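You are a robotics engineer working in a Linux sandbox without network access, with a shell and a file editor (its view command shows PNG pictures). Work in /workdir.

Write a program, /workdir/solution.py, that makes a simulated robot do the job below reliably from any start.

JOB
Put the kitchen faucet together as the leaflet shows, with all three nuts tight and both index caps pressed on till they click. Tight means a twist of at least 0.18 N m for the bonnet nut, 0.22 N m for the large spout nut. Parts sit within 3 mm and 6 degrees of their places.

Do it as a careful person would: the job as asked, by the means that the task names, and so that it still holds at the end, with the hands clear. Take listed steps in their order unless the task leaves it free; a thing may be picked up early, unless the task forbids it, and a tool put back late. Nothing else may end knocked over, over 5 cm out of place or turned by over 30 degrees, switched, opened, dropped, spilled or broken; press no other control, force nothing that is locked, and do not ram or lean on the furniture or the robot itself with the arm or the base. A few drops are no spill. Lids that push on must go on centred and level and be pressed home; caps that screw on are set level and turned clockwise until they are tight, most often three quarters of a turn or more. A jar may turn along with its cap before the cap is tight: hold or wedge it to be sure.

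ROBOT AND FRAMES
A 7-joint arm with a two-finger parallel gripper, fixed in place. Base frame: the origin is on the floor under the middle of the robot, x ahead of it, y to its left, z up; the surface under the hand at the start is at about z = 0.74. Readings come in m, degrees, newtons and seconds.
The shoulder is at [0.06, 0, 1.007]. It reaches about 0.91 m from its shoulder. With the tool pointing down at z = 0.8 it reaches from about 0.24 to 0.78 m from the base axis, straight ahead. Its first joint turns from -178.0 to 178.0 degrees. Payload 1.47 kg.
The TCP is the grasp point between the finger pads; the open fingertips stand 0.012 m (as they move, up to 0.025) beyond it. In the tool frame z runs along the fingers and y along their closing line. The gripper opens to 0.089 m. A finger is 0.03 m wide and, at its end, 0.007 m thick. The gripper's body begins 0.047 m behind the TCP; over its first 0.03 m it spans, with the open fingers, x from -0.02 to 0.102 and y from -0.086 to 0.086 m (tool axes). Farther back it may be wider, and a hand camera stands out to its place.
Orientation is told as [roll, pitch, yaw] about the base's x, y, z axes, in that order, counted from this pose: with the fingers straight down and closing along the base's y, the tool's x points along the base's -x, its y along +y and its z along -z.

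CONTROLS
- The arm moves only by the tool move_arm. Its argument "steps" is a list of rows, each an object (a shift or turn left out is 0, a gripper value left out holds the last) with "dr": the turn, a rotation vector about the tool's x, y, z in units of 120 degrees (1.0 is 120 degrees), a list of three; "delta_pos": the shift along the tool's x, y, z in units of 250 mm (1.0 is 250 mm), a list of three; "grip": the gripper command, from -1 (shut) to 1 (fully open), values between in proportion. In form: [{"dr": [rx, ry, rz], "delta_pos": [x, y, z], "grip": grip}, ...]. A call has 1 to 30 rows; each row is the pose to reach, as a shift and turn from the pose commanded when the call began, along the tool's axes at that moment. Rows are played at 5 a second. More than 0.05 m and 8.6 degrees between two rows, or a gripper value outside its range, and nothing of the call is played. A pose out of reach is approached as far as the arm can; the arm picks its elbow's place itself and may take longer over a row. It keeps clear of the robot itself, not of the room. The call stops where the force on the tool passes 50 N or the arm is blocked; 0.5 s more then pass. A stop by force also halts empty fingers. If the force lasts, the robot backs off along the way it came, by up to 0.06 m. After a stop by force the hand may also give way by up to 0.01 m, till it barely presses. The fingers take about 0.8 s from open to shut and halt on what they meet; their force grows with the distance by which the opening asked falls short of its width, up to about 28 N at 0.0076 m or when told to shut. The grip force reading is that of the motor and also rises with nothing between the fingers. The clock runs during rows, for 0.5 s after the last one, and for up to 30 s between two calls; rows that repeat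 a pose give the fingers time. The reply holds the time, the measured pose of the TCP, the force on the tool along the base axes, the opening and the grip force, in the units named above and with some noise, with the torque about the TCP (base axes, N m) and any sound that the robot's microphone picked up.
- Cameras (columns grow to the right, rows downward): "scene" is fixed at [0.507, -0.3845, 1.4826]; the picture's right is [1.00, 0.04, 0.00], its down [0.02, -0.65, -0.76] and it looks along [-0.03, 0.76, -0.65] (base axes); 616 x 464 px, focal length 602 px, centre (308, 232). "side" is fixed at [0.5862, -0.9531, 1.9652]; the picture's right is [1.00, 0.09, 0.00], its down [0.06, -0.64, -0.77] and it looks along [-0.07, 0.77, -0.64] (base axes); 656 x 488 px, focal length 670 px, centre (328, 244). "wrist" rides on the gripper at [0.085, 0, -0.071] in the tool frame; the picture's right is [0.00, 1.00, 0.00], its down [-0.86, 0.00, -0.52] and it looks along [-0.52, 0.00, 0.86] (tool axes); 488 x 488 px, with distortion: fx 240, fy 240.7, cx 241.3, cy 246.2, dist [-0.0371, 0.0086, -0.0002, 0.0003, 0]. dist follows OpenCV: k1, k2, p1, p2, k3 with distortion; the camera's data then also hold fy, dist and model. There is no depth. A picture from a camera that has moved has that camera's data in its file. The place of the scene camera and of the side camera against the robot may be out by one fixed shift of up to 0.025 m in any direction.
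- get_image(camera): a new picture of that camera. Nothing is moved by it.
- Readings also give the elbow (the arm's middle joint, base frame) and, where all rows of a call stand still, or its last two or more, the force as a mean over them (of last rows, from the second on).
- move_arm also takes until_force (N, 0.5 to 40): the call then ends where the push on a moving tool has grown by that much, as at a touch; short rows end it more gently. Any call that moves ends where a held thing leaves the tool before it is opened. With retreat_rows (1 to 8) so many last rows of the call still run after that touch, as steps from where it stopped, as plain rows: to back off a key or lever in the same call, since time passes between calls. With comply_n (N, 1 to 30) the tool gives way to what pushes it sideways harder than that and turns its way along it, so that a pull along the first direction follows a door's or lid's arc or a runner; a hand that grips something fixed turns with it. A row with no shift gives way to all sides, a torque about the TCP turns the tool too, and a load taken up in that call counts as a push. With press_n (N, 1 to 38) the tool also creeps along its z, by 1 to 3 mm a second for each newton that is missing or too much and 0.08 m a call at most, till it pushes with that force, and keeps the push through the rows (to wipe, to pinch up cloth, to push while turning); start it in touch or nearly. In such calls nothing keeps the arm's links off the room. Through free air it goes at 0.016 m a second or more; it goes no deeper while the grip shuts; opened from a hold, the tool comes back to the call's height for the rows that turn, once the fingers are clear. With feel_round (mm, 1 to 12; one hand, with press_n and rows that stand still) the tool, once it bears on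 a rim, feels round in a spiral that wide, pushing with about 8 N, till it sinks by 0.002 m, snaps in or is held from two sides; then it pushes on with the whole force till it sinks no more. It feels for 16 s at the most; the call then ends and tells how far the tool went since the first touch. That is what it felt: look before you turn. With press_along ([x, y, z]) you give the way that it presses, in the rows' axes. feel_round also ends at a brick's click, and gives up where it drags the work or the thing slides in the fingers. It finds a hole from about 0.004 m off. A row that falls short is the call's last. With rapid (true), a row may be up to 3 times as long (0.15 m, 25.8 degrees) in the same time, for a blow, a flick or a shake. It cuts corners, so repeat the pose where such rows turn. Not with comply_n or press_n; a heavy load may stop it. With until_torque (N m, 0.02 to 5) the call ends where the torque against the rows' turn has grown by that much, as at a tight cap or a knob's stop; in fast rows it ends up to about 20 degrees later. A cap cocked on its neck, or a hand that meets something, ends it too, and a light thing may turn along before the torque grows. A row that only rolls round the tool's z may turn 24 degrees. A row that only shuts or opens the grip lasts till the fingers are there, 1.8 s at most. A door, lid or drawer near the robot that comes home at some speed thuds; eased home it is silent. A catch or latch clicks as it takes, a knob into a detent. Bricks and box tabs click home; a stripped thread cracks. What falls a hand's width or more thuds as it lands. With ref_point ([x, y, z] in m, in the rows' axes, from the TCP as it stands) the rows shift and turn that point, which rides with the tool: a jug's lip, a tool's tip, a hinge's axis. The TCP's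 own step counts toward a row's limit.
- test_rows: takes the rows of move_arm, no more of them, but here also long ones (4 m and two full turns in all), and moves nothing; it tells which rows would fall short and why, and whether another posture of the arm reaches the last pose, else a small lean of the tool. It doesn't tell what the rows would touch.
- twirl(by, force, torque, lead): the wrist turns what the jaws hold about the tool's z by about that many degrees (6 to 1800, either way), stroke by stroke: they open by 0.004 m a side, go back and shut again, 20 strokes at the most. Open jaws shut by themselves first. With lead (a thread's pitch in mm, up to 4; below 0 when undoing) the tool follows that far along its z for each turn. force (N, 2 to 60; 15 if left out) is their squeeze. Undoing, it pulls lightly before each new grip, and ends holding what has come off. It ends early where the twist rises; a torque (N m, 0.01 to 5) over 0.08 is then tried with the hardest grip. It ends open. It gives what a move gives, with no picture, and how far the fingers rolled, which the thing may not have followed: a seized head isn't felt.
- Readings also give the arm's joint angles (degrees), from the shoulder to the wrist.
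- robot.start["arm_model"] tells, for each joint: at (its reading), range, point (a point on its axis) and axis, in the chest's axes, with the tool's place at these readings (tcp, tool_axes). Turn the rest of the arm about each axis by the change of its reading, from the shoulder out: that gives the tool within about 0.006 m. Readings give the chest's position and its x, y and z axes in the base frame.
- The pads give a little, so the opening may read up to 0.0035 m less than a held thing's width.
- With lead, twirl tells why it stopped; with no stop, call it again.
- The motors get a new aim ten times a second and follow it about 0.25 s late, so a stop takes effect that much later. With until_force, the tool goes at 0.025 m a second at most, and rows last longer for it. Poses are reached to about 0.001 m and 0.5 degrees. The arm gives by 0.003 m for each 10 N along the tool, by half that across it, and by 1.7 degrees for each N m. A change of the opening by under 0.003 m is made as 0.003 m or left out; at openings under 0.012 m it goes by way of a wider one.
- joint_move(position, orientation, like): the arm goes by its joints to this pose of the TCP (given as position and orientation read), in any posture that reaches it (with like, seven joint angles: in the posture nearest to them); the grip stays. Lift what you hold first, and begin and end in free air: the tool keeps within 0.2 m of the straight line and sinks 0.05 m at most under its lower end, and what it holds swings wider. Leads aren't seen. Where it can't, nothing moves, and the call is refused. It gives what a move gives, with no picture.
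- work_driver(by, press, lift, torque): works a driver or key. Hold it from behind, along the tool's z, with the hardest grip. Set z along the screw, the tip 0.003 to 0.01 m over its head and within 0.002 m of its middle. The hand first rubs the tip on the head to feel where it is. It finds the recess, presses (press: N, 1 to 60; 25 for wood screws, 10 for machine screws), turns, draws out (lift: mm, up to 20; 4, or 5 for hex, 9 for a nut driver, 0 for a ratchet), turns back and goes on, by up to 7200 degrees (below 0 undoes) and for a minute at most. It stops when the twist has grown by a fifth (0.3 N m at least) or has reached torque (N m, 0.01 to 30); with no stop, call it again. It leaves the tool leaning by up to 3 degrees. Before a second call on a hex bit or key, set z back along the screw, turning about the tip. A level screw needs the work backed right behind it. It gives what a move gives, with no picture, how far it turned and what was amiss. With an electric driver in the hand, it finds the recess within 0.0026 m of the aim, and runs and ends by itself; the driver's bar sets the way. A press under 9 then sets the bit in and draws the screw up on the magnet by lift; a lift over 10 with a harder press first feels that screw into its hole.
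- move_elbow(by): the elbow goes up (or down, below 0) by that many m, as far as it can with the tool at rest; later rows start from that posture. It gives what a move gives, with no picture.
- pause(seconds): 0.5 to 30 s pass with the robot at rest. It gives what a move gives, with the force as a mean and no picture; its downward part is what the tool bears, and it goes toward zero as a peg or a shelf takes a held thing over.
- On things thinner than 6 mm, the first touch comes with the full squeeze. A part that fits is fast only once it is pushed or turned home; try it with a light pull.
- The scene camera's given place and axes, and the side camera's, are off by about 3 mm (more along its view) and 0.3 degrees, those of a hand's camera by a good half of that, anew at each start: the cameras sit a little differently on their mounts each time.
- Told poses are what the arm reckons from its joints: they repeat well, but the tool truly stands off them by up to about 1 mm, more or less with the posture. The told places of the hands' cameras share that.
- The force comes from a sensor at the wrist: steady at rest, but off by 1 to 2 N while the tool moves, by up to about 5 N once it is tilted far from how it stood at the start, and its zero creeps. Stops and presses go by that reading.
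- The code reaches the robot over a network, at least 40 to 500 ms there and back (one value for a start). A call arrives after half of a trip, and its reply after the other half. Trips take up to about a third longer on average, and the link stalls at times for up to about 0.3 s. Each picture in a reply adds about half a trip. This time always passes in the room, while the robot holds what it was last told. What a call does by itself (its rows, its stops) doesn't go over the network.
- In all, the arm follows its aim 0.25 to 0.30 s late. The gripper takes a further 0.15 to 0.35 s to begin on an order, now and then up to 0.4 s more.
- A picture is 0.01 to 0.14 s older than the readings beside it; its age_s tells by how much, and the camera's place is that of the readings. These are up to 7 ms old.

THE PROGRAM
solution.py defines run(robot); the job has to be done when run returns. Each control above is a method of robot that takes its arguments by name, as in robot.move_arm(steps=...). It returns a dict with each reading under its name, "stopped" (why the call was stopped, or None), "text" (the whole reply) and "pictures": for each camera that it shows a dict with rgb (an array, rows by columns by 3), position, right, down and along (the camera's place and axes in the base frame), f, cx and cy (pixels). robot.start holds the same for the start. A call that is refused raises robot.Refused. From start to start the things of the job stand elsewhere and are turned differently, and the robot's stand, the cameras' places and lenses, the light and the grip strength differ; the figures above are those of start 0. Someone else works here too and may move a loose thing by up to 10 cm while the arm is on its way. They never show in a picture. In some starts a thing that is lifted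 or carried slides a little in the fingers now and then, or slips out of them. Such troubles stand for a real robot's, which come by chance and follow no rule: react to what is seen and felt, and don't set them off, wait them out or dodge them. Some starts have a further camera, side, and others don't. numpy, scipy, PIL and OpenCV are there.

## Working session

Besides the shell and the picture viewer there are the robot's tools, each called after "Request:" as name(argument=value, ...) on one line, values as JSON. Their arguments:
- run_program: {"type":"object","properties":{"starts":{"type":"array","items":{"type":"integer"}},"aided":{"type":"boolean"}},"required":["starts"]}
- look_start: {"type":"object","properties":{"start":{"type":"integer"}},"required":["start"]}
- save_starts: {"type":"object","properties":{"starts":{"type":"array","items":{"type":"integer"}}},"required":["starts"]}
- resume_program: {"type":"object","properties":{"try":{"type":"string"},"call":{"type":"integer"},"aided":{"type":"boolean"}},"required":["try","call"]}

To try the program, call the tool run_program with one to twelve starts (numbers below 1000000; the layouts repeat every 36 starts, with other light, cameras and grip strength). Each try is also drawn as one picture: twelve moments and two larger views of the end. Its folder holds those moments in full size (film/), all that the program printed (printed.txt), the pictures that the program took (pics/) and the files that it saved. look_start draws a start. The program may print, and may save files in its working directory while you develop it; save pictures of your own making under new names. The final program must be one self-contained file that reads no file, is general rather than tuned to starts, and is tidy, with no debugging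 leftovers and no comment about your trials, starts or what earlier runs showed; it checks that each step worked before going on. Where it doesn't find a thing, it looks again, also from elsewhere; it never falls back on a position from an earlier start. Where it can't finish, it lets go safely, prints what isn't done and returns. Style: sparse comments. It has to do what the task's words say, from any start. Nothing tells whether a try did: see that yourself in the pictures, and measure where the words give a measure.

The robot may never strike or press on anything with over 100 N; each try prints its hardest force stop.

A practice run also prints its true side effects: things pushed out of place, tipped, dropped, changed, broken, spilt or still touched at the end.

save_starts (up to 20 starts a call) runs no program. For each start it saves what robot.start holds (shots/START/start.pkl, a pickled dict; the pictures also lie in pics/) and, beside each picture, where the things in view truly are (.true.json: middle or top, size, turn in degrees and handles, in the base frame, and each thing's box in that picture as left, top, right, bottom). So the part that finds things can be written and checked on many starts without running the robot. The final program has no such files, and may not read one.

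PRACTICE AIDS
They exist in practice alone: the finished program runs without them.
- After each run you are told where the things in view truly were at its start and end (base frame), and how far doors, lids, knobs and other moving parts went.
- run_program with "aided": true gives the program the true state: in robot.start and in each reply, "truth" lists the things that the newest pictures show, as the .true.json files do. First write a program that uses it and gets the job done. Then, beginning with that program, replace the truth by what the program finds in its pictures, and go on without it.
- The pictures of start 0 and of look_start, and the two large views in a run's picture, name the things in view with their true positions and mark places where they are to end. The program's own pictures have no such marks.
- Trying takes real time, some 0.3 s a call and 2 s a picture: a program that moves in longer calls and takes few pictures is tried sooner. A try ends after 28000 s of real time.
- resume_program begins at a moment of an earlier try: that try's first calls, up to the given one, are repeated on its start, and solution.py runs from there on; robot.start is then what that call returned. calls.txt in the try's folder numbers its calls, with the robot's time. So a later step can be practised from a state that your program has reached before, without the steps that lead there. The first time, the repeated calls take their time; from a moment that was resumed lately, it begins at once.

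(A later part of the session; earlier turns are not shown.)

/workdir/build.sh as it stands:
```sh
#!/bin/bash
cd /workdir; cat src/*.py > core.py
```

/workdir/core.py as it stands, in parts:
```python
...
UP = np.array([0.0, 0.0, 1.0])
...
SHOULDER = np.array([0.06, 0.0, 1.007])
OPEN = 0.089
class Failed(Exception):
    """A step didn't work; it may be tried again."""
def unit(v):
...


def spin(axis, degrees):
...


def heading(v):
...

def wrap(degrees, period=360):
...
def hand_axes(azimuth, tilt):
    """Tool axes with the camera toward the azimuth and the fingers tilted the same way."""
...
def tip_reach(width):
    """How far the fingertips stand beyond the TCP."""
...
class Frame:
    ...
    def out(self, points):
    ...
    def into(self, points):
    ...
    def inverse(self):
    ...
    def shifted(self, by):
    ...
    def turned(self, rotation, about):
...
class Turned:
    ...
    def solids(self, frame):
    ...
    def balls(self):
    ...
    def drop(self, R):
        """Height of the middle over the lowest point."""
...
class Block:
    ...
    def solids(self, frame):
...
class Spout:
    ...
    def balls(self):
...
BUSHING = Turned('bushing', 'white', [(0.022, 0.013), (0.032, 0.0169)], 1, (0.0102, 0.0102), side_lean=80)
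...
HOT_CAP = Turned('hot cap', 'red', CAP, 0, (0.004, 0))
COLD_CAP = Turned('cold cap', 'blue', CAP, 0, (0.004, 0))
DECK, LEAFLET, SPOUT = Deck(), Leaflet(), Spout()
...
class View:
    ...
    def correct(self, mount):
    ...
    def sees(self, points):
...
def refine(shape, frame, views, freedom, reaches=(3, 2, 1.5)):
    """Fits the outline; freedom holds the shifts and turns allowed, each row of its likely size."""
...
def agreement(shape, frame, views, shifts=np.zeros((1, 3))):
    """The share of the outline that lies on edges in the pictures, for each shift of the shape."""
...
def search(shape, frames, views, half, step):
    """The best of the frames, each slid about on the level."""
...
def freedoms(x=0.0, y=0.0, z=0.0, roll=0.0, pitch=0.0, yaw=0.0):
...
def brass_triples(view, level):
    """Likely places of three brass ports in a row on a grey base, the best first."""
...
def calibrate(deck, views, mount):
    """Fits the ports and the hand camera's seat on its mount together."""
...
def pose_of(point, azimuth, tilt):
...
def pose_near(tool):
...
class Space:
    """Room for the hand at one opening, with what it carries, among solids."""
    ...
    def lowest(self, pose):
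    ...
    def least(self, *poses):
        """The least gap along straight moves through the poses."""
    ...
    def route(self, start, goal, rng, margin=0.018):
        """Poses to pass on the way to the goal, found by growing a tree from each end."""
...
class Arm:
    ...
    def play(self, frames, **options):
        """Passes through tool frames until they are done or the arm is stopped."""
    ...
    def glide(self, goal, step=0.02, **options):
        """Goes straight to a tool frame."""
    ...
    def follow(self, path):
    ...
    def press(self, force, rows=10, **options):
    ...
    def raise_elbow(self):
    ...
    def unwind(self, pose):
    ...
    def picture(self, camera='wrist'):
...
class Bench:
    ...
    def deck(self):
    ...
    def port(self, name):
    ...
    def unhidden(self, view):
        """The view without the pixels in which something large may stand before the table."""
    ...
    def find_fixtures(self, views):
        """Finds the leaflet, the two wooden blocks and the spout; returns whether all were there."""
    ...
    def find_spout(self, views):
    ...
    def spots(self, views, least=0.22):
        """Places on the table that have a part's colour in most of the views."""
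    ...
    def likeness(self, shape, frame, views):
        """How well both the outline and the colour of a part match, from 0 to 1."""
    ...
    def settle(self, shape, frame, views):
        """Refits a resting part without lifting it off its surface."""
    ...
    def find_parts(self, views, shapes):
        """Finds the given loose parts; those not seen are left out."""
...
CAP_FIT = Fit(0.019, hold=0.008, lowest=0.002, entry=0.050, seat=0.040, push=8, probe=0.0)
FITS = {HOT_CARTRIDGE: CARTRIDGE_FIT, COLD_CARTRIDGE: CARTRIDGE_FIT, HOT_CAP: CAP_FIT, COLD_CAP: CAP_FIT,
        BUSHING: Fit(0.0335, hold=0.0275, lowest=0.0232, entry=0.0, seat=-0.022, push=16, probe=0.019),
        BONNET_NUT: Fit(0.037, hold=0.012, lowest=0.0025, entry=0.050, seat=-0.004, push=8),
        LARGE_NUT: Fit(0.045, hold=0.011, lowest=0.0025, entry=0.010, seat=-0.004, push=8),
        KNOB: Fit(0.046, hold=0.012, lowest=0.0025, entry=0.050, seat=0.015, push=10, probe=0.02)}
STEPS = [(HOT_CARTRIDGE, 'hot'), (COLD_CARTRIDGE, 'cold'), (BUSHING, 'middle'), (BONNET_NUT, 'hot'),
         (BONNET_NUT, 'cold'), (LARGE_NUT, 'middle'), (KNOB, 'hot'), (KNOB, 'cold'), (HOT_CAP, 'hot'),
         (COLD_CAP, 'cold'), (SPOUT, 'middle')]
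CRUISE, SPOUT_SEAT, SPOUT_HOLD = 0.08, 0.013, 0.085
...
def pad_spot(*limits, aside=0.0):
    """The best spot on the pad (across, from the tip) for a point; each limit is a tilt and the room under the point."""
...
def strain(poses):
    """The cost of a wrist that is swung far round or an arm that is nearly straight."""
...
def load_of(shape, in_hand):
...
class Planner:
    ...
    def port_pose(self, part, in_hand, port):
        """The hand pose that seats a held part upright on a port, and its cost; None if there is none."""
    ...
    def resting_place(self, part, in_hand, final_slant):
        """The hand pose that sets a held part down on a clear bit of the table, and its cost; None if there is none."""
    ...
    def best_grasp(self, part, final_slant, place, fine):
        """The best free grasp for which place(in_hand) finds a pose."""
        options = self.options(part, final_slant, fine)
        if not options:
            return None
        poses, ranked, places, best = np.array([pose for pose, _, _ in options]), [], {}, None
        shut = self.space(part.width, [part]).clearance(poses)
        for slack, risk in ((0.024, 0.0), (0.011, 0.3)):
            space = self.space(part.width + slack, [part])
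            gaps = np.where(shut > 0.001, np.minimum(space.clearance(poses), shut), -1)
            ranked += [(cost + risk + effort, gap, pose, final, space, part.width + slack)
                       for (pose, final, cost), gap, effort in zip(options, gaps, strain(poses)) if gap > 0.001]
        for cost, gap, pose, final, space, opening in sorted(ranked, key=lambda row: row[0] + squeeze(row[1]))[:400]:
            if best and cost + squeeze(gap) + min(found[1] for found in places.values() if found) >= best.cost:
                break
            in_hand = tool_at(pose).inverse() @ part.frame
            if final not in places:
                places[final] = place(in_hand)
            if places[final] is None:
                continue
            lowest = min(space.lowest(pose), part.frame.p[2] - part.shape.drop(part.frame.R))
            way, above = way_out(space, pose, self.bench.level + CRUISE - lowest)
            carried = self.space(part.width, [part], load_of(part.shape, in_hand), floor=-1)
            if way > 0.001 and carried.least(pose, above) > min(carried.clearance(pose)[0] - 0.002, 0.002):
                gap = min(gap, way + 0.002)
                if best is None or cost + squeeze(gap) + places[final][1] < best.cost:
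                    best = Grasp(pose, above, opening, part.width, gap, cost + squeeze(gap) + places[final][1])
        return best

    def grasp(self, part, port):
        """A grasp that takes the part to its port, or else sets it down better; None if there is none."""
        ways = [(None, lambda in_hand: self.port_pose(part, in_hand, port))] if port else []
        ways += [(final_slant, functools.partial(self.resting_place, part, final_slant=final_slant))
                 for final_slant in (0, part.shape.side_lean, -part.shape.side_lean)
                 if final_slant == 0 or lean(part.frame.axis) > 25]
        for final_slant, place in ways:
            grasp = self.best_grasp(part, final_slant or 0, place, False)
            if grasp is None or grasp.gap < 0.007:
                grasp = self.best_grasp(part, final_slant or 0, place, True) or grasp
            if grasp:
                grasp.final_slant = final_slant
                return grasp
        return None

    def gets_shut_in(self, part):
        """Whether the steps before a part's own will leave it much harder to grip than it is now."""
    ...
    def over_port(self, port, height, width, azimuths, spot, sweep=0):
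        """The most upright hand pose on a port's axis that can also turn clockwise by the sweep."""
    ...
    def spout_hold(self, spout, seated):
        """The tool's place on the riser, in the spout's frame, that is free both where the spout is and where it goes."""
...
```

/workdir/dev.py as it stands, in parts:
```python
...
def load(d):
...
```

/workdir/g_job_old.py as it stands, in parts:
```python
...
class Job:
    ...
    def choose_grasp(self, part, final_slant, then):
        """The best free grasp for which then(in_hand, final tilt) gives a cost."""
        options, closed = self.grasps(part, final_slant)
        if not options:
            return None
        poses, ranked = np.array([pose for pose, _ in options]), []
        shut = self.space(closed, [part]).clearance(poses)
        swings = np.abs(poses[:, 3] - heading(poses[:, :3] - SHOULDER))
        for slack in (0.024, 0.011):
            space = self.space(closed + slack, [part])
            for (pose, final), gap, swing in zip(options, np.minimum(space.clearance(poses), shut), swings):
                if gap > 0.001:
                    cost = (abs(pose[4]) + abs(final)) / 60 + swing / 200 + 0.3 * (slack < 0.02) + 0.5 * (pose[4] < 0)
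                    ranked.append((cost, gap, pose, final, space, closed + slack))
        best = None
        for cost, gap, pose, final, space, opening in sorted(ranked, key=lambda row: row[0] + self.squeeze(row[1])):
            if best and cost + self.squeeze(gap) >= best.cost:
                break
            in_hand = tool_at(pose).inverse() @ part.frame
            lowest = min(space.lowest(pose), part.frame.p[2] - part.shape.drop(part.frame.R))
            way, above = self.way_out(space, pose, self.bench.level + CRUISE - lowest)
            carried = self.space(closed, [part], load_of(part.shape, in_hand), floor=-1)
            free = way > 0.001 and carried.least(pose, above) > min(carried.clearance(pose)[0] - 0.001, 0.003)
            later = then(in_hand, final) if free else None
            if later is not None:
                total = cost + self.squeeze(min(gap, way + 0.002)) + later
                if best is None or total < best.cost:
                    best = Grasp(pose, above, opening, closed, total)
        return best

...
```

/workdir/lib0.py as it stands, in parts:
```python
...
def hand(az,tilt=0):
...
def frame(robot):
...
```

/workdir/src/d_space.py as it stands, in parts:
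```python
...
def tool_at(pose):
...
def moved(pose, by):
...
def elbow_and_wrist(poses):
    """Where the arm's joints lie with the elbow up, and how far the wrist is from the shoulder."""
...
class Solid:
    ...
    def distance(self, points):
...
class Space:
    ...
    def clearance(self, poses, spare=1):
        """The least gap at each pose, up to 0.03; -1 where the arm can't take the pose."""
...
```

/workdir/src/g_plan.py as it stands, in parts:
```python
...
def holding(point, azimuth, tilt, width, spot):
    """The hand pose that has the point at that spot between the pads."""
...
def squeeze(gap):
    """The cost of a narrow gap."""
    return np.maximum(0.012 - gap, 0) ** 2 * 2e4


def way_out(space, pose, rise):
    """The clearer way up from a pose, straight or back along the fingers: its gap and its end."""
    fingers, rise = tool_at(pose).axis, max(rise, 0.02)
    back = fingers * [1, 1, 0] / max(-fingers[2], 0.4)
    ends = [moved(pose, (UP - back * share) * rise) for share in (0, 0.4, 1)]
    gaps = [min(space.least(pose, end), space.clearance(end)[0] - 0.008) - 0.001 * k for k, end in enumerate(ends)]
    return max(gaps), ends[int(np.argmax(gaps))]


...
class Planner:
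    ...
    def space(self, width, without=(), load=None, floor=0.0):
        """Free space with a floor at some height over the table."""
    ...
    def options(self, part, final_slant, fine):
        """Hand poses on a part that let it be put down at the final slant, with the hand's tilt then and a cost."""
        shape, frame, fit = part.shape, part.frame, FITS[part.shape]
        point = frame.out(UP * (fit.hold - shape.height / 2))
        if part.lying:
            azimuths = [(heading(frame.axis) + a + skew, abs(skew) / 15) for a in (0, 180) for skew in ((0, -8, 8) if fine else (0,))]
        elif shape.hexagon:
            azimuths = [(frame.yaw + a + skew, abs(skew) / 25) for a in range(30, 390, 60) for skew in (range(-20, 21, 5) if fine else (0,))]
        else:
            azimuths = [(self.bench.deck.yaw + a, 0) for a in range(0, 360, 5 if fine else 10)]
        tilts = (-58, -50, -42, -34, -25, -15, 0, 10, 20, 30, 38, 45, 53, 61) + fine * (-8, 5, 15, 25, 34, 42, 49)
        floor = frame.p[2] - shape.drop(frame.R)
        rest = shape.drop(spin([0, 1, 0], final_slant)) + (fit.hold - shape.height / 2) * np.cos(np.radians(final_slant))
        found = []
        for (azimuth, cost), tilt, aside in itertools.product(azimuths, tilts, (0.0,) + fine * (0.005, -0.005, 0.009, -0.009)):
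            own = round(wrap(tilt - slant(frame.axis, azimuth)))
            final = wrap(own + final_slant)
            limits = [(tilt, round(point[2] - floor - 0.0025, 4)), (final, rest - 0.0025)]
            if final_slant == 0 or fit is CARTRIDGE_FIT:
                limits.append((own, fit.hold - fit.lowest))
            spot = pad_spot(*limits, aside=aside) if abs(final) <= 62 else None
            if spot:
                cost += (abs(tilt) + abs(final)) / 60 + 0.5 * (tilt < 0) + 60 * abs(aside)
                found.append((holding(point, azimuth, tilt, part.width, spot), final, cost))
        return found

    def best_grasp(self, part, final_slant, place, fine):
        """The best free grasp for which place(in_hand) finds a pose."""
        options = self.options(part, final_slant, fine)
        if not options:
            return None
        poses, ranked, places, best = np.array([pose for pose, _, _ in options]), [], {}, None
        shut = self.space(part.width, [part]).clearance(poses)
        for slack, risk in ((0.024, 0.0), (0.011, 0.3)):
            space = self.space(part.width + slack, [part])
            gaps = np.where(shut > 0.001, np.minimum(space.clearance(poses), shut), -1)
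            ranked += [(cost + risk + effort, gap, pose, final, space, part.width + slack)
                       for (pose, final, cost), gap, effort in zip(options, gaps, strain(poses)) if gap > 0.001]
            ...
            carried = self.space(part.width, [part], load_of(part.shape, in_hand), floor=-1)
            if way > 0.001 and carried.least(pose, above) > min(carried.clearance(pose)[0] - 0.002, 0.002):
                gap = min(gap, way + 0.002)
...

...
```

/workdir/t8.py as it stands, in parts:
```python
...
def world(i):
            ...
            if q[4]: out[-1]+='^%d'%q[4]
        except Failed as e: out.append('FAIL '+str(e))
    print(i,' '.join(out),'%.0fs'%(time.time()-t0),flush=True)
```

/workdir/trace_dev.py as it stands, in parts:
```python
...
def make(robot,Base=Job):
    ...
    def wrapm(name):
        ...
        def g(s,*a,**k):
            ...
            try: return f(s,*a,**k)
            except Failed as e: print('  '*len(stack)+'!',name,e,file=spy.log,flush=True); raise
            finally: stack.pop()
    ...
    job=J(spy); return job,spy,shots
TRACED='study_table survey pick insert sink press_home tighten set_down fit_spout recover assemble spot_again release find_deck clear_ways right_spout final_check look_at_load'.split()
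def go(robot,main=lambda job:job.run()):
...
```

```bash
cd /workdir && python - <<'E'
p='src/g_plan.py'; s=open(p).read()
s=s.replace("space.clearance(end)[0] - 0.008) - 0.001 * k","space.clearance(end)[0] - 0.002) - 0.0005 * k")
s=s.replace("(0.0,) + fine * (0.005, -0.005, 0.009, -0.009)","(0.0,) + fine * (0.005, -0.005, 0.01, -0.01)")
s=s.replace('''                cost += (abs(tilt) + abs(final)) / 60 + 0.5 * (tilt < 0) + 60 * abs(aside)
                found.append((holding(point, azimuth, tilt, part.width, spot), final, cost))
''','''                cost += (abs(tilt) + abs(final)) / 60 + 0.5 * (tilt < 0) + 60 * abs(aside)
                pose = holding(point, azimuth, tilt, part.width, spot)
                found.append((pose, final, cost))
                if fine and shape is not BUSHING and not part.lying:
                    found.append((moved(pose, UP * 0.003), final, cost + 0.4))
''')
s=s.replace("            if way > 0.001 and carried","            if way > 0 and carried")
s=s.replace("for a in range(0, 360, 5 if fine else 10)]","for a in range(0, 360, 4 if fine else 10)]")
open(p,'w').write(s)
E
./build.sh; (OMP_NUM_THREADS=1 python t8.py '5,8,17' > tmp/o1 2>&1 &  OMP_NUM_THREADS=1 python t8.py '11,34,20' > tmp/o2 2>&1; wait); sort -n tmp/o1 tmp/o2
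```

```text
5 2/0 -4/0 -32/0 164/0 29/0 -18/0 -2/0 -25/20 -13/0 FAIL[cold cap [0.31  0.092]] sp -80/59 8s
8 CLEAR hot cap 0/10(2)S0; 0/0 -3/0 -1/0 -6/0 11/10 7/0 3/0 -3/0 -4/0 -19/0 sp -70/59 22s
11 -3/0 -4/0 8/0 -18/0 16/0(8) 78/10 0/0 -1/0 -3/0 -46/42(4) sp -70/59 7s
17 2/0 9/10 -20/0 -12/0 24/0 61/0 79/0 47/38 8/5 -30/30 sp -70/59 14s
20 -3/0 0/10^15 -2/0 0/0 28/10^15 -6/0 10/0 1/20^8 -19/0(6) -28/10^15 sp -60/59 14s
34 3/0 3/0 -3/0 -25/0 28/0 -18/0 -4/0 3/0 0/0 12/10(1) sp -80/59 19s
```

```bash
cd /workdir && python - <<'E'
p='src/g_plan.py'; s=open(p).read()
s=s.replace('''    return np.maximum(0.012 - gap, 0) ** 2 * 2e4''','''    gap = np.clip(gap, 0.0005, 0.012)
    return (0.012 - gap) ** 2 * 1e4 + 0.004 / gap - 1 / 3''')
open(p,'w').write(s)
E
./build.sh; python - <<'E'
from t8 import *
for i in (5,8,34):
    B=world(i); P=Planner(B); p=[q for q in B.parts if q.shape in (COLD_CAP,HOT_CAP) and B.deck.into(q.frame.p)[1]>.05 and B.deck.into(q.frame.p)[0]>-.2][0]; sp=P.space(.03,[p])
    print(i,B.deck.into(p.frame.p),'radial-deck',heading(p.frame.p-SHOULDER)-B.deck.yaw-90)
    O=P.options(p,0,True); Q=np.array([o[0] for o in O]); g=sp.clearance(Q); seen=set()
    for k in np.argsort(-g)[:40]:
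        q=Q[k]; key=(round(q[3]),q[4])
        if key in seen or len(seen)>4: continue
        seen.add(key); cen=tool_at(q).out(sp.balls[:,:3]); D=np.array([so.distance(cen)-sp.balls[:,3] for so in sp.solids]); a,b=np.unravel_index(D.argmin(),D.shape)
        print('  ',round(q[3]-heading(q[:3]-SHOULDER)),q[4],g[k].round(4),elbow_and_wrist(q[None])[2].round(3),B.deck.into(sp.solids[a].frame.p),sp.balls[b],'way',way_out(sp,q,.08)[0].round(4))
E
```

```text
5 [ 0.3101  0.0915 -0.071 ] radial-deck -42.87382779014194
   -39 45.0 0.0007 [0.643] [ 0.28   0.015 -0.059] [ 0.      0.029  -0.0253  0.016 ] way 0.0002
   -44 49.0 0.0 [0.645] [ 0.28   0.015 -0.059] [ 0.      0.029  -0.0253  0.016 ] way 0.0
   -40 49.0 -0.001 [0.637] [ 0.28   0.015 -0.059] [ 0.      0.029  -0.0253  0.016 ] way -0.001
   -35 49.0 -0.0019 [0.63] [ 0.28   0.015 -0.059] [ 0.      0.029  -0.0253  0.016 ] way -0.0024
   -35 45.0 -0.0021 [0.636] [0.28   0.013  0.0227] [ 0.      0.046  -0.0573  0.016 ] way -0.0026
8 [-0.0944  0.0576 -0.071 ] radial-deck -1.1934894239820295
   -1 10.0 0.0032 [0.568] [ 0.      0.     -0.0605] [-0.0085  0.022   0.0027  0.007 ] way 0.0032
   3 10.0 0.0032 [0.568] [ 0.      0.     -0.0605] [-0.0085 -0.022   0.0027  0.007 ] way 0.0032
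   -5 10.0 0.0017 [0.568] [ 0.      0.     -0.0605] [-0.0085  0.022   0.0027  0.007 ] way 0.0017
   7 10.0 0.0017 [0.568] [ 0.      0.     -0.0605] [-0.0085 -0.022   0.0027  0.007 ] way 0.0017
   -1 15.0 0.0014 [0.546] [ 0.      0.     -0.0605] [-0.0085  0.022  -0.0103  0.007 ] way 0.0014
34 [-0.0434  0.0562 -0.071 ] radial-deck -14.71812348659924
   -164 5.0 0.0024 [0.605] [0.     0.1696 0.0553] [-0.0117 -0.0185  0.0212  0.0038] way 0.0024
   -164 0.0 0.0021 [0.582] [0.     0.1696 0.0553] [-0.0117 -0.0185  0.0212  0.0038] way 0.0021
   13 10.0 0.0018 [0.538] [ 0.      0.     -0.0605] [-0.0085  0.022   0.0027  0.007 ] way 0.0018
   17 10.0 0.0018 [0.539] [ 0.      0.     -0.0605] [-0.0085 -0.022   0.0027  0.007 ] way 0.0018
   -160 5.0 0.0014 [0.604] [0.     0.1696 0.0553] [-0.0117 -0.0185  0.0212  0.0038] way 0.0014
```

```bash
cd /workdir && python - <<'E'
p='src/g_plan.py'; s=open(p).read()
s=s.replace('''    gap = np.clip(gap, 0.0005, 0.012)
    return (0.012 - gap) ** 2 * 1e4 + 0.004 / gap - 1 / 3''','''    return np.interp(gap, (-0.003, 0.001, 0.002, 0.004, 0.007, 0.012), (14, 5, 2.7, 1.3, 0.45, 0))''')
s=s.replace("gaps = np.where(shut > 0.001, np.minimum(space.clearance(poses), shut), -1)","gaps = np.minimum(space.clearance(poses), shut)")
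s=s.replace("zip(options, gaps, strain(poses)) if gap > 0.001]","zip(options, gaps, strain(poses)) if gap > -0.002]")
s=s.replace("            if way > 0 and carried","            if way > -0.003 and carried")
s=s.replace('''        for final_slant, place in ways:
            grasp = self.best_grasp(part, final_slant or 0, place, False)
            if grasp is None or grasp.gap < 0.007:
                grasp = self.best_grasp(part, final_slant or 0, place, True) or grasp
            if grasp:
                grasp.final_slant = final_slant
                return grasp
        return None
''','''        best = None
        for final_slant, place in ways:
            grasp = self.best_grasp(part, final_slant or 0, place, False)
            if grasp is None or grasp.gap < 0.007:
                grasp = self.best_grasp(part, final_slant or 0, place, True) or grasp
            if grasp and (best is None or grasp.gap > best.gap + 0.0015):
                best, best.final_slant = grasp, final_slant
            if best and best.gap > 0.003:
                break
        return best
''')
open(p,'w').write(s)
E
cat > src/h_job.py <<'E'


# ---------------------------------------------------------------- the job

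EYE, SIGHT = np.array([0.085, 0, -0.071]), unit(np.array([-0.3, 0, 0.95]))
NUT_TRAVEL, TIGHT, SURELY_TIGHT = 0.005, 0.28, 0.4


class Job:
    def __init__(self, robot):
        self.robot, self.arm = robot, Arm(robot)
        self.rng = np.random.default_rng(0)
        self.mount, self.bench = Frame(np.zeros(3)), None
        self.held, self.in_hand, self.held_width = None, None, 0.0
        self.todo = list(STEPS)

    @property
    def plan(self):
        return Planner(self.bench)

    # ------------------------------------------------------------ moving

    def space(self, floor, width=None):
        """Room for the hand and its load; until the table is known, only the air above everything."""
        width = self.arm.width if width is None else width
        if self.bench is None or not self.bench.parts:
            return Space([], width, floor=SHOULDER[2] + 0.008)
        return self.plan.space(width, [self.held], load_of(self.held.shape, self.in_hand) if self.held else None, floor)

    def withdraw(self, height=CRUISE):
        """Draws the hand up till it and its load are that high over the table."""
        space, pose = self.space(-1), self.arm.pose
        rise = self.bench.level + height - space.lowest(pose)
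        if rise > 0.005:
            ends = [moved(pose, UP * rise), way_out(space, pose, rise)[1]]
            self.arm.glide(tool_at(ends[int(space.least(pose, ends[0]) < space.clearance(pose)[0] - 0.002)]), 0.03)

    def travel(self, goal):
        if self.bench:
            self.withdraw()
        self.arm.raise_elbow()
        self.arm.follow(self.space(CRUISE - 0.012).route(self.arm.pose, goal, self.rng))

    def stand_tall(self):
        """Rises over everything and takes a posture with the elbow up and the camera outward."""
        self.arm.glide(self.arm.tool.shifted(UP * max(1.13 - self.arm.tool.p[2], 0)), 0.04)
        radial = heading(self.arm.tool.p - SHOULDER)
        self.arm.unwind(pose_of(SHOULDER + spin(UP, radial) @ [0.4, 0, 0.13], radial, 0))

    def open_to(self, width):
        """Sets the fingers if there is room for that here."""
        if abs(self.arm.width - width) > 0.003 and self.space(-1, width).clearance(self.arm.pose, 0)[0] > 0.005:
            self.arm.grip(width)

    # ------------------------------------------------------------ looking

    def view(self):
        view = View(self.arm.picture(), self.arm.tool, self.arm.width)
        view.correct(self.mount)
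        return view

    def look(self, target, distance, swing=0, tilt=10):
        """Takes a picture of the target from the free pose nearest to the one asked."""
        radial, poses, costs = heading(target - SHOULDER), [], []
        for s, t, farther in itertools.product(range(-120, 121, 15), range(0, 51, 10), (1, 1.15, 1.3, 1.6, 2)):
            poses.append(pose_of(target - hand_axes(radial + s, t) @ (SIGHT * distance * farther + EYE), radial + s, t))
            costs.append(abs(s - swing) / 60 + abs(t - tilt) / 30 + 3 * farther)
        poses = np.array(poses)
        costs = np.where(self.space(CRUISE - 0.012).clearance(poses, 3) > 0.02, costs, np.inf)
        if not np.isfinite(costs.min()):
            return []
        self.travel(poses[costs.argmin()])
        return [self.view()]

    def deck_guesses(self, level):
        """Where the base may be: first by the fixed cameras, then by looking round with the hand."""
        pictures = self.robot.start['pictures']
        views = [View(pictures[name]) for name in ('scene', 'side') if name in pictures]
        guesses = sorted((guess for view in views for guess in brass_triples(view, level)[:2]), key=lambda guess: -guess[0])
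        yield from (frame for _, frame in guesses)
        for radial in (30, -10, 70, -50, 110):
            for view in self.look(np.r_[(spin(UP, radial) @ [0.6, 0, 0])[:2], level], 0.4):
                yield from (frame for _, frame in brass_triples(view, level)[:2])

    def find_deck(self):
        for guess in self.deck_guesses(0.74 + DECK.height):
            if guess.R[:, 1] @ (guess.p - SHOULDER) < 0:
                guess = guess @ Frame([0, 0, 0], spin(UP, 180))
            views = self.look(guess.p, 0.36)
            turns = [guess @ Frame([0, 0, z], spin(UP, yaw)) for yaw in range(-5, 6) for z in (-0.012, 0, 0.012)]
            deck = refine(DECK, search(DECK, turns, views, 0.054, 0.002), views, freedoms(0.01, 0.01, 0.01, yaw=3))
            if agreement(DECK, deck, views)[0] > 0.65:
                return deck, views
        raise Failed('the faucet base was not found')

    def overview(self, deck, shift=0.0):
        stations = [(-0.28, -0.12, 0, 10), (-0.3, 0.06, 0, 20), (-0.16, 0.02, -70, 20), (0, -0.13, 0, 10),
                    (0.28, -0.12, 0, 10), (0.3, 0.07, 0, 25), (0.16, 0.02, 70, 20)]
        return [view for x, y, swing, tilt in stations
                for view in self.look(deck.out([x + shift, y + shift, -DECK.height]), 0.4, swing, tilt)]

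    def study_table(self):
        self.stand_tall()
        deck, views = self.find_deck()
        for shift in (0.0, 0.05, -0.05):
            views += self.overview(deck, shift)
            deck, self.mount = calibrate(deck, views, self.mount)
            bench = Bench(deck, views)
            if bench.find_fixtures(views):
                bench.parts = [bench.find_spout(views)]
                if bench.parts[0].score > 0.45:
                    break
        else:
            raise Failed('the leaflet, the blocks or the spout were not found')
        self.bench = bench
        close = [view for x, swing, tilt in ((0.05, 90, 0), (0.05, 0, 0), (-0.05, 0, 0), (-0.05, -90, 0), (0, -60, 40))
                 for view in self.look(deck.out([x, 0, 0]), 0.19, swing, tilt)]
        bench.fixtures[DECK], self.mount = calibrate(deck, views + close, self.mount)
        self.list_parts(views + close)

    def wanted(self):
        """The kinds of all parts that should still lie loose."""
        placed = [(part.shape, part.port) for part in self.bench.parts]
        return [step[0] for step in STEPS if step[0] is not SPOUT and step not in placed]

    def list_parts(self, views):
        bench = self.bench
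        bench.parts = [part for part in bench.parts if not part.loose]
        bench.parts += bench.find_parts(views, self.wanted())

    def survey(self, shift=0.0):
        """Looks over the whole table again."""
        self.withdraw(0.16)
        self.open_to(OPEN)
        views = self.overview(self.bench.deck, shift)
        known = self.bench.fixtures
        self.bench.find_fixtures(views)
        self.bench.fixtures = {**known, **self.bench.fixtures}
        self.list_parts(views)

    def spot_again(self, part, views):
        """Refits a part to new pictures; raises if it, or something near it, has been moved."""
        bench = self.bench
        views = [bench.unhidden(view) for view in views]
        point = part.frame.out(UP * part.shape.band_level)
        if not any(view.sees(point) for view in views):
            return
        best = bench.readings([part.shape], point, views, spread=0.007)[0]
        if best.score < 0.35:
            raise Failed(f'the {part.shape.name} is not where it was')
        part.frame, part.score = best.frame, best.score
        loose = [other for other in bench.parts if other.loose]
        for colour, spot in bench.spots(views, 0.45):
            known = any(np.linalg.norm((spot - other.frame.p)[:2]) < other.shape.radius + 0.022 for other in loose)
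            if not known and np.linalg.norm(spot - point) < 0.08:
                shapes = dict.fromkeys(other.shape for other in loose if other.shape.hue == colour)
                if any(reading.score > 0.6 for reading in bench.readings(shapes, spot, views, 1)):
                    raise Failed('a part has been moved')

    def still_there(self, part):
        """Checks from close by that the part lies where the hand is going, and refines its place."""
        views = [self.view()]
        frame = self.bench.settle(part.shape, part.frame, views)
        if np.linalg.norm(frame.p - part.frame.p) > 0.005 or self.bench.likeness(part.shape, frame, views) < 0.22:
            raise Failed(f'the {part.shape.name} is not under the fingers')
        part.frame = frame

    # ------------------------------------------------------------ handling

    def pick(self, part, port):
        """Takes a loose part and returns the grasp."""
        arm = self.arm
        for attempt in range(4):
            grasp = self.plan.grasp(part, port)
            if grasp is None:
                raise Failed(f'the {part.shape.name} cannot be gripped where it lies')
            near = np.linalg.norm(grasp.above[:3] - arm.tool.p) < 0.012 and np.abs(grasp.above - arm.pose)[3:].max() < 12
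            if attempt and near:
                break
            self.open_to(grasp.opening)
            self.travel(grasp.above)
            if attempt < 3:
                self.spot_again(part, [self.view()])
        if abs(arm.width - grasp.opening) > 0.002:
            arm.grip(grasp.opening)
        arm.glide(tool_at(grasp.above))
        top = part.frame.p[2] + part.shape.drop(part.frame.R * [[1], [-1], [-1]])
        clear = (top + 0.012 - self.space(-1).lowest(grasp.pose)) / (grasp.above - grasp.pose)[2]
        arm.glide(tool_at(grasp.pose + (grasp.above - grasp.pose) * min(clear, 0.9)), until_force=6)
        if not arm.stopped:
            self.still_there(part)
            arm.glide(tool_at(grasp.pose), until_force=5)
        if arm.stopped and np.linalg.norm(arm.tool.p - grasp.pose[:3]) > 0.003:
            raise Failed(f'the fingers met something on the way to the {part.shape.name}')
        if not arm.stopped:
            arm.glide(tool_at(grasp.pose))
        self.still_there(part)
        self.take(part, grasp.closed)
        arm.glide(tool_at(grasp.above))
        self.check_hold()
        return grasp

    def take(self, part, width):
        """Shuts the fingers; they centre the part and lay its axis along the pads."""
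        arm, opening = self.arm, self.arm.width
        arm.grip(0)
        if not width - 0.0035 < arm.width < width + 0.003:
            arm.grip(opening)
            raise Failed(f'the {part.shape.name} was not gripped properly')
        seen = arm.tool.inverse() @ part.frame
        level = Rotation.align_vectors([unit(seen.axis * [1, 0, 1])], [seen.axis])[0].as_matrix()
        self.held, self.in_hand, self.held_width = part, Frame(seen.p * [1, 0, 1], level @ seen.R), arm.width

    def check_hold(self):
        if self.arm.stopped and 'left the tool' in self.arm.stopped:
            self.arm.rest()
        if self.arm.width < self.held_width - 0.004:
            part, self.held = self.held, None
            part.frame = self.arm.tool @ self.in_hand
            part.frame.p[2] = self.bench.level
            raise Failed(f'the {part.shape.name} slipped out of the fingers')

    def look_at_load(self):
        self.view()

    def release(self, slack):
        """Lets go without load."""
        arm = self.arm
        if arm.force[2] > 3:
            arm.press(1, 8, comply_n=1)
        self.held.frame, self.held = arm.tool @ self.in_hand, None
        arm.grip(self.held_width + slack)

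    def set_down(self, final_slant):
        """Rests the held part on a clear bit of the table."""
        arm, place = self.arm, self.plan.resting_place(self.held, self.in_hand, final_slant)
        if place is None:
            raise Failed(f'there is no room to set the {self.held.shape.name} down')
        self.travel(moved(place[0], UP * CRUISE))
        self.check_hold()
        arm.glide(tool_at(moved(place[0], UP * 0.02)), until_force=6)
        arm.glide(tool_at(moved(place[0], UP * -0.004)), until_force=2.5)
        self.release(0.024)
        self.withdraw()

    def insert(self, port):
        """Seats the held part on its port and lets go."""
        part, fit = self.held, FITS[self.held.shape]
        place = self.plan.port_pose(part, self.in_hand, port)
        if place is None:
            raise Failed(f'the {part.shape.name} cannot be brought to its port')
        travel = fit.entry - fit.seat
        self.travel(moved(place[0], UP * (travel + 0.015)))
        self.check_hold()
        self.look_at_load()
        self.sink(tool_at(place[0]), travel, fit.push, 0.002 if part.shape.hexagon else 0.003)
        self.release(0.016)
        part.port, part.frame = port, self.plan.seated(part.shape, port, place[0][3] + 90).frame
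        self.withdraw(DECK.height + max(fit.entry, fit.seat + part.shape.height) + 0.014)

    def sink(self, seat, travel, push, slack):
        """Lowers the tool to a frame, feeling for the hole if the load bears on a rim."""
        arm = self.arm

        def short():
            self.check_hold()
            return arm.tool.p[2] - seat.p[2]

        for spiral in (3, 5):
            arm.glide(seat.shifted(UP * (travel + 0.004)), until_force=6)
            arm.glide(seat.shifted(UP * -0.002), until_force=2.5)
            for _ in range(2):
                before = short()
                if before > slack:
                    arm.press(push, feel_round=spiral)
                if slack < short() < travel - 0.002:
                    arm.press(push, 14, comply_n=1.5)
                if short() < slack:
                    return
                if before - short() < 0.002:
                    break
            arm.glide(arm.tool.shifted(UP * (travel + 0.008 - short())), 0.005, comply_n=1.5)
        raise Failed(f'the {self.held.shape.name} did not go into its place')

    def press_home(self, part):
        """Presses on the part's top with the fingertips and checks its height, and a cap's click."""
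        arm, fit = self.arm, FITS[part.shape]
        pose = self.plan.over_port(part.port, fit.seat + part.shape.height, fit.probe, range(0, 360, 15),
                                   lambda tilt: (-0.0145 * (tilt > 0), 0))
        self.withdraw(DECK.height + fit.entry + part.shape.height + 0.005 if fit is CAP_FIT else CRUISE)
        arm.grip(fit.probe)
        self.travel(moved(pose, UP * 0.03))
        arm.glide(tool_at(moved(pose, UP * 0.008)), until_force=6)
        arm.glide(tool_at(moved(pose, UP * -0.004)), until_force=3)
        home = False
        for force in (16, 26, 38, 46):
            if force < 40:
                arm.press(force, 12)
            else:
                arm.glide(arm.tool.shifted(UP * -0.0025), 0.0005)
            proud = arm.tool.p[2] - pose[2]
            clicked = any('snap' in sound or 'click' in sound for sound in arm.sounds)
            home = -0.004 < proud < 0.002 and force >= fit.push and (clicked or fit is not CAP_FIT)
            if home or proud < -0.004:
                break
        arm.glide(tool_at(moved(pose, UP * 0.03)))
        if proud < -0.004:
            part.port = None
        if not home:
            raise Failed(f'the {part.shape.name} is not home')

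    def twist(self, centre, rest):
        """The steady torque that the hand bears about an upright axis, counted from a reading at rest."""
        readings = []
        for _ in range(4):
            self.arm.rest()
            readings.append((self.arm.torque + np.cross(self.arm.tool.p - centre, self.arm.force - rest[0]))[2] - rest[1])
        return np.mean(readings)

    def pull_tight(self, centre, rest):
        """Turns on by small steps while the twist builds up; returns whether the nut is tight."""
        arm, width, twists = self.arm, self.arm.width, []
        for _ in range(14):
            arm.play([arm.tool.turned(spin(UP, -2), centre)] * 2)
            twists.append(self.twist(centre, rest))
            steady = np.mean(twists[-2:])
            if len(twists) >= 4 and (steady > SURELY_TIGHT or steady < 0.08 or arm.width > width + 0.001):
                break
        arm.play([arm.tool.turned(spin(UP, 0.5), centre)])
        return np.convolve(twists, [0.5, 0.5]).max() > TIGHT

    def tighten(self, part):
        """Screws a nut down in strokes of one flat, until it bears the twist."""
        arm, fit, centre = self.arm, FITS[part.shape], self.bench.port(part.port)
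        opening = fit.width + 0.02
        pose = self.plan.over_port(part.port, fit.seat - NUT_TRAVEL + fit.hold + 0.002, opening, part.frame.yaw + np.arange(30, 390, 60),
                                   lambda tilt: pad_spot((tilt, fit.hold - 0.002)), 90)
        start = tool_at(pose).shifted(-tool_at(pose).axis * (tip_reach(fit.width) - tip_reach(opening)))

        def arc(first, last):
            return [start.turned(spin(UP, -angle), centre) for angle in np.linspace(first, last, int(abs(last - first) / 7.6) + 2)[1:]]

        arm.grip(opening)
        self.travel(moved(pose, UP * 0.06))
        arm.glide(start, until_force=6)
        if arm.stopped:
            raise Failed(f'the fingers met the {part.shape.name}')
        arm.glide(start)
        arm.rest()
        rest, begin = (arm.force, arm.torque[2]), 0.0
        for _ in range(36):
            arm.grip(0)
            if abs(arm.width - fit.width) > 0.007:
                arm.grip(opening)
                part.port = None
                raise Failed(f'the {part.shape.name} is not on its port')
            arm.play(arc(begin, 60), until_torque=0.15)
            tight = bool(arm.stopped) and self.pull_tight(centre, rest)
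            reached = np.degrees(Rotation.from_matrix(start.R @ arm.tool.R.T).as_rotvec()[2])
            part.turned += reached - begin
            part.frame = part.frame.turned(spin(UP, begin - reached), centre)
            arm.grip(opening)
            if tight:
                break
            begin = wrap(reached, 60) if arm_off(reached) else 0.0
            arm.play(arc(reached, begin) + arc(begin, begin))
        else:
            raise Failed(f'the {part.shape.name} does not get tight')
        part.frame = part.frame.shifted(-UP * NUT_TRAVEL)
        self.withdraw(DECK.height + 0.066)
        if part.turned < 360:
            raise Failed(f'the {part.shape.name} jammed')

    # ------------------------------------------------------------ the spout

    def see_spout(self, spout):
        target = spout.frame.out([0, -0.03, 0.08])
        views = self.look(target, 0.26, -25, 25) + self.look(target, 0.26, 25, 35)
        fits = [refine(SPOUT, spout.frame @ Frame([0, 0, 0], spin(UP, yaw)), views, freedoms(0.0005, 0.0005, 0.002, 1, 1, 5), (6, 4, 3, 2))
                for yaw in (0, -5, 5, -10, 10, -20, 20)]
        spout.frame = max(fits, key=lambda frame: agreement(SPOUT, frame, views)[0])
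        if agreement(SPOUT, spout.frame, views)[0] < 0.4:
            raise Failed('the spout is not where it was')

    def fit_spout(self):
        """Moves the spout from its stand to the middle port and turns it till it points to the front."""
        arm, bench = self.arm, self.bench
        spout = next(part for part in bench.parts if part.shape is SPOUT)
        seated = Frame(bench.port('middle') + UP * SPOUT_SEAT, bench.deck.R)
        for _ in range(4):
            self.open_to(0.05)
            self.see_spout(spout)
            if np.linalg.norm(spout.frame.p - seated.p) < 0.003 and abs(wrap(spout.frame.yaw - seated.yaw)) < 2.5:
                return
            hold = self.plan.spout_hold(spout, seated)
            grip, seat = spout.frame @ hold, seated @ hold
            self.travel(pose_near(grip.shifted(-0.075 * grip.axis)))
            arm.grip(0.05)
            arm.glide(grip, until_force=6)
            if arm.stopped:
                raise Failed('the fingers met the spout')
            arm.glide(grip)
            self.take(spout, 0.02)
            if spout.port:
                arm.glide(seat, comply_n=2)
            else:
                arm.glide(arm.tool.shifted(spout.frame.axis * (SPOUT.foot + 0.012)), 0.005, comply_n=1)
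                self.check_hold()
                self.travel(moved(pose_near(seat), UP * (SPOUT.foot + 0.02)))
                self.check_hold()
                self.look_at_load()
                self.sink(seat, SPOUT.foot, 12, 0.003)
            arm.press(16, 12, comply_n=1.5)
            self.release(0.03)
            spout.port, spout.frame = 'middle', seated @ Frame([0, 0, 0], spin([1, 0, 0], 2.5))
            arm.glide(arm.tool.shifted(-0.075 * arm.tool.axis))
        raise Failed('the spout does not sit straight')

    # ------------------------------------------------------------ the steps

    def clear_ways(self):
        """Moves out any part that the growing faucet would shut in."""
        for shift in (0.04, -0.04):
            if len([part for part in self.bench.parts if part.loose]) < len(self.wanted()):
                self.survey(shift)
        for part in [part for part in self.bench.parts if part.loose]:
            if self.plan.gets_shut_in(part):
                self.set_down(self.pick(part, None).final_slant)

    def assemble(self, shape, port):
        if shape is SPOUT:
            return self.fit_spout()
        part = next((part for part in self.bench.parts if (part.shape, part.port) == (shape, port)), None)
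        if part is None:
            loose = [part for part in self.bench.parts if part.shape is shape and part.loose]
            if not loose:
                raise Failed(f'the {shape.name} was not found')
            part = min(loose, key=lambda part: np.linalg.norm(part.frame.p - self.bench.port(port)))
            for _ in range(5):
                final_slant = self.pick(part, port).final_slant
                if final_slant is None:
                    break
                self.set_down(final_slant)
            else:
                raise Failed(f'the {shape.name} could not be turned upright')
            self.arm.sounds.clear()
            self.insert(port)
        if shape.hexagon:
            self.tighten(part)
        else:
            self.press_home(part)

    def recover(self, attempt):
        """Frees the hand and looks at everything anew."""
        self.arm.rest()
        if self.held:
            self.check_hold()
            self.set_down(0)
        self.withdraw(0.16)
        if attempt or self.arm.joints[5] < 0:
            self.stand_tall()
        self.survey(0.04 * ((attempt + 1) % 3 - 1))

    def persist(self, action, tries):
        """Does the action, recovering between tries; returns whether it worked."""
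        for attempt in range(tries):
            try:
                if attempt:
                    self.recover(attempt - 1)
                action()
                return True
            except (Failed, self.robot.Refused) as trouble:
                print(f'Trouble: {trouble}.')
        return False

    def run(self):
        self.study_table()
        self.persist(self.clear_ways, 4)
        while self.todo:
            if not self.persist(lambda: self.assemble(*self.todo[0]), 8):
                raise Failed('too many tries')
            self.todo.pop(0)
        self.stand_tall()


def run(robot):
    job = Job(robot)
    try:
        job.run()
    except Failed as trouble:
        print(f'Stopped: {trouble}. Not done: ' + ', '.join(f'{shape.name} ({port})' for shape, port in job.todo))
E
sed -i 's/begin = wrap(reached, 60) if arm_off(reached) else 0.0/begin = wrap(reached, 60) if abs(reached - 60) > 3 else 0.0/' src/h_job.py
python - <<'E'
p='/workdir/trace_dev.py'; s=open(p).read()
s=s.replace("TRACED='study_table","TRACED='still_there see_spout pull_tight study_table")
s=s.replace("            except Failed as e: print('  '*len(stack)+'!',name,e,file=spy.log,flush=True); raise","            except Failed as e:\n                if not hasattr(e,'said'): e.said=1; print('  '*len(stack)+'!',name,e,file=spy.log,flush=True); e.args=('%s [#%d %s]'%(e,spy.n,name),)\n                raise")
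open(p,'w').write(s)
E
./build.sh; python -m pyflakes core.py 2>/dev/null; OMP_NUM_THREADS=1 python t8.py '5,34'
cat > solution.py <<'E'
import sys; sys.path.insert(0,'/workdir')
import trace_dev
def run(robot): trace_dev.go(robot)
E
```

```text
5 CLEAR cold cap -39/45(1)S0; 2/0 -4/0 -32/0 164/0 29/0 -18/0 -2/0 -25/20 -13/0 2/0 sp -80/59 7s
34 3/0 3/0 -3/0 -25/0 28/0 -18/0(8) -4/0 3/0 0/0 12/10(2) sp -80/59 30s
```

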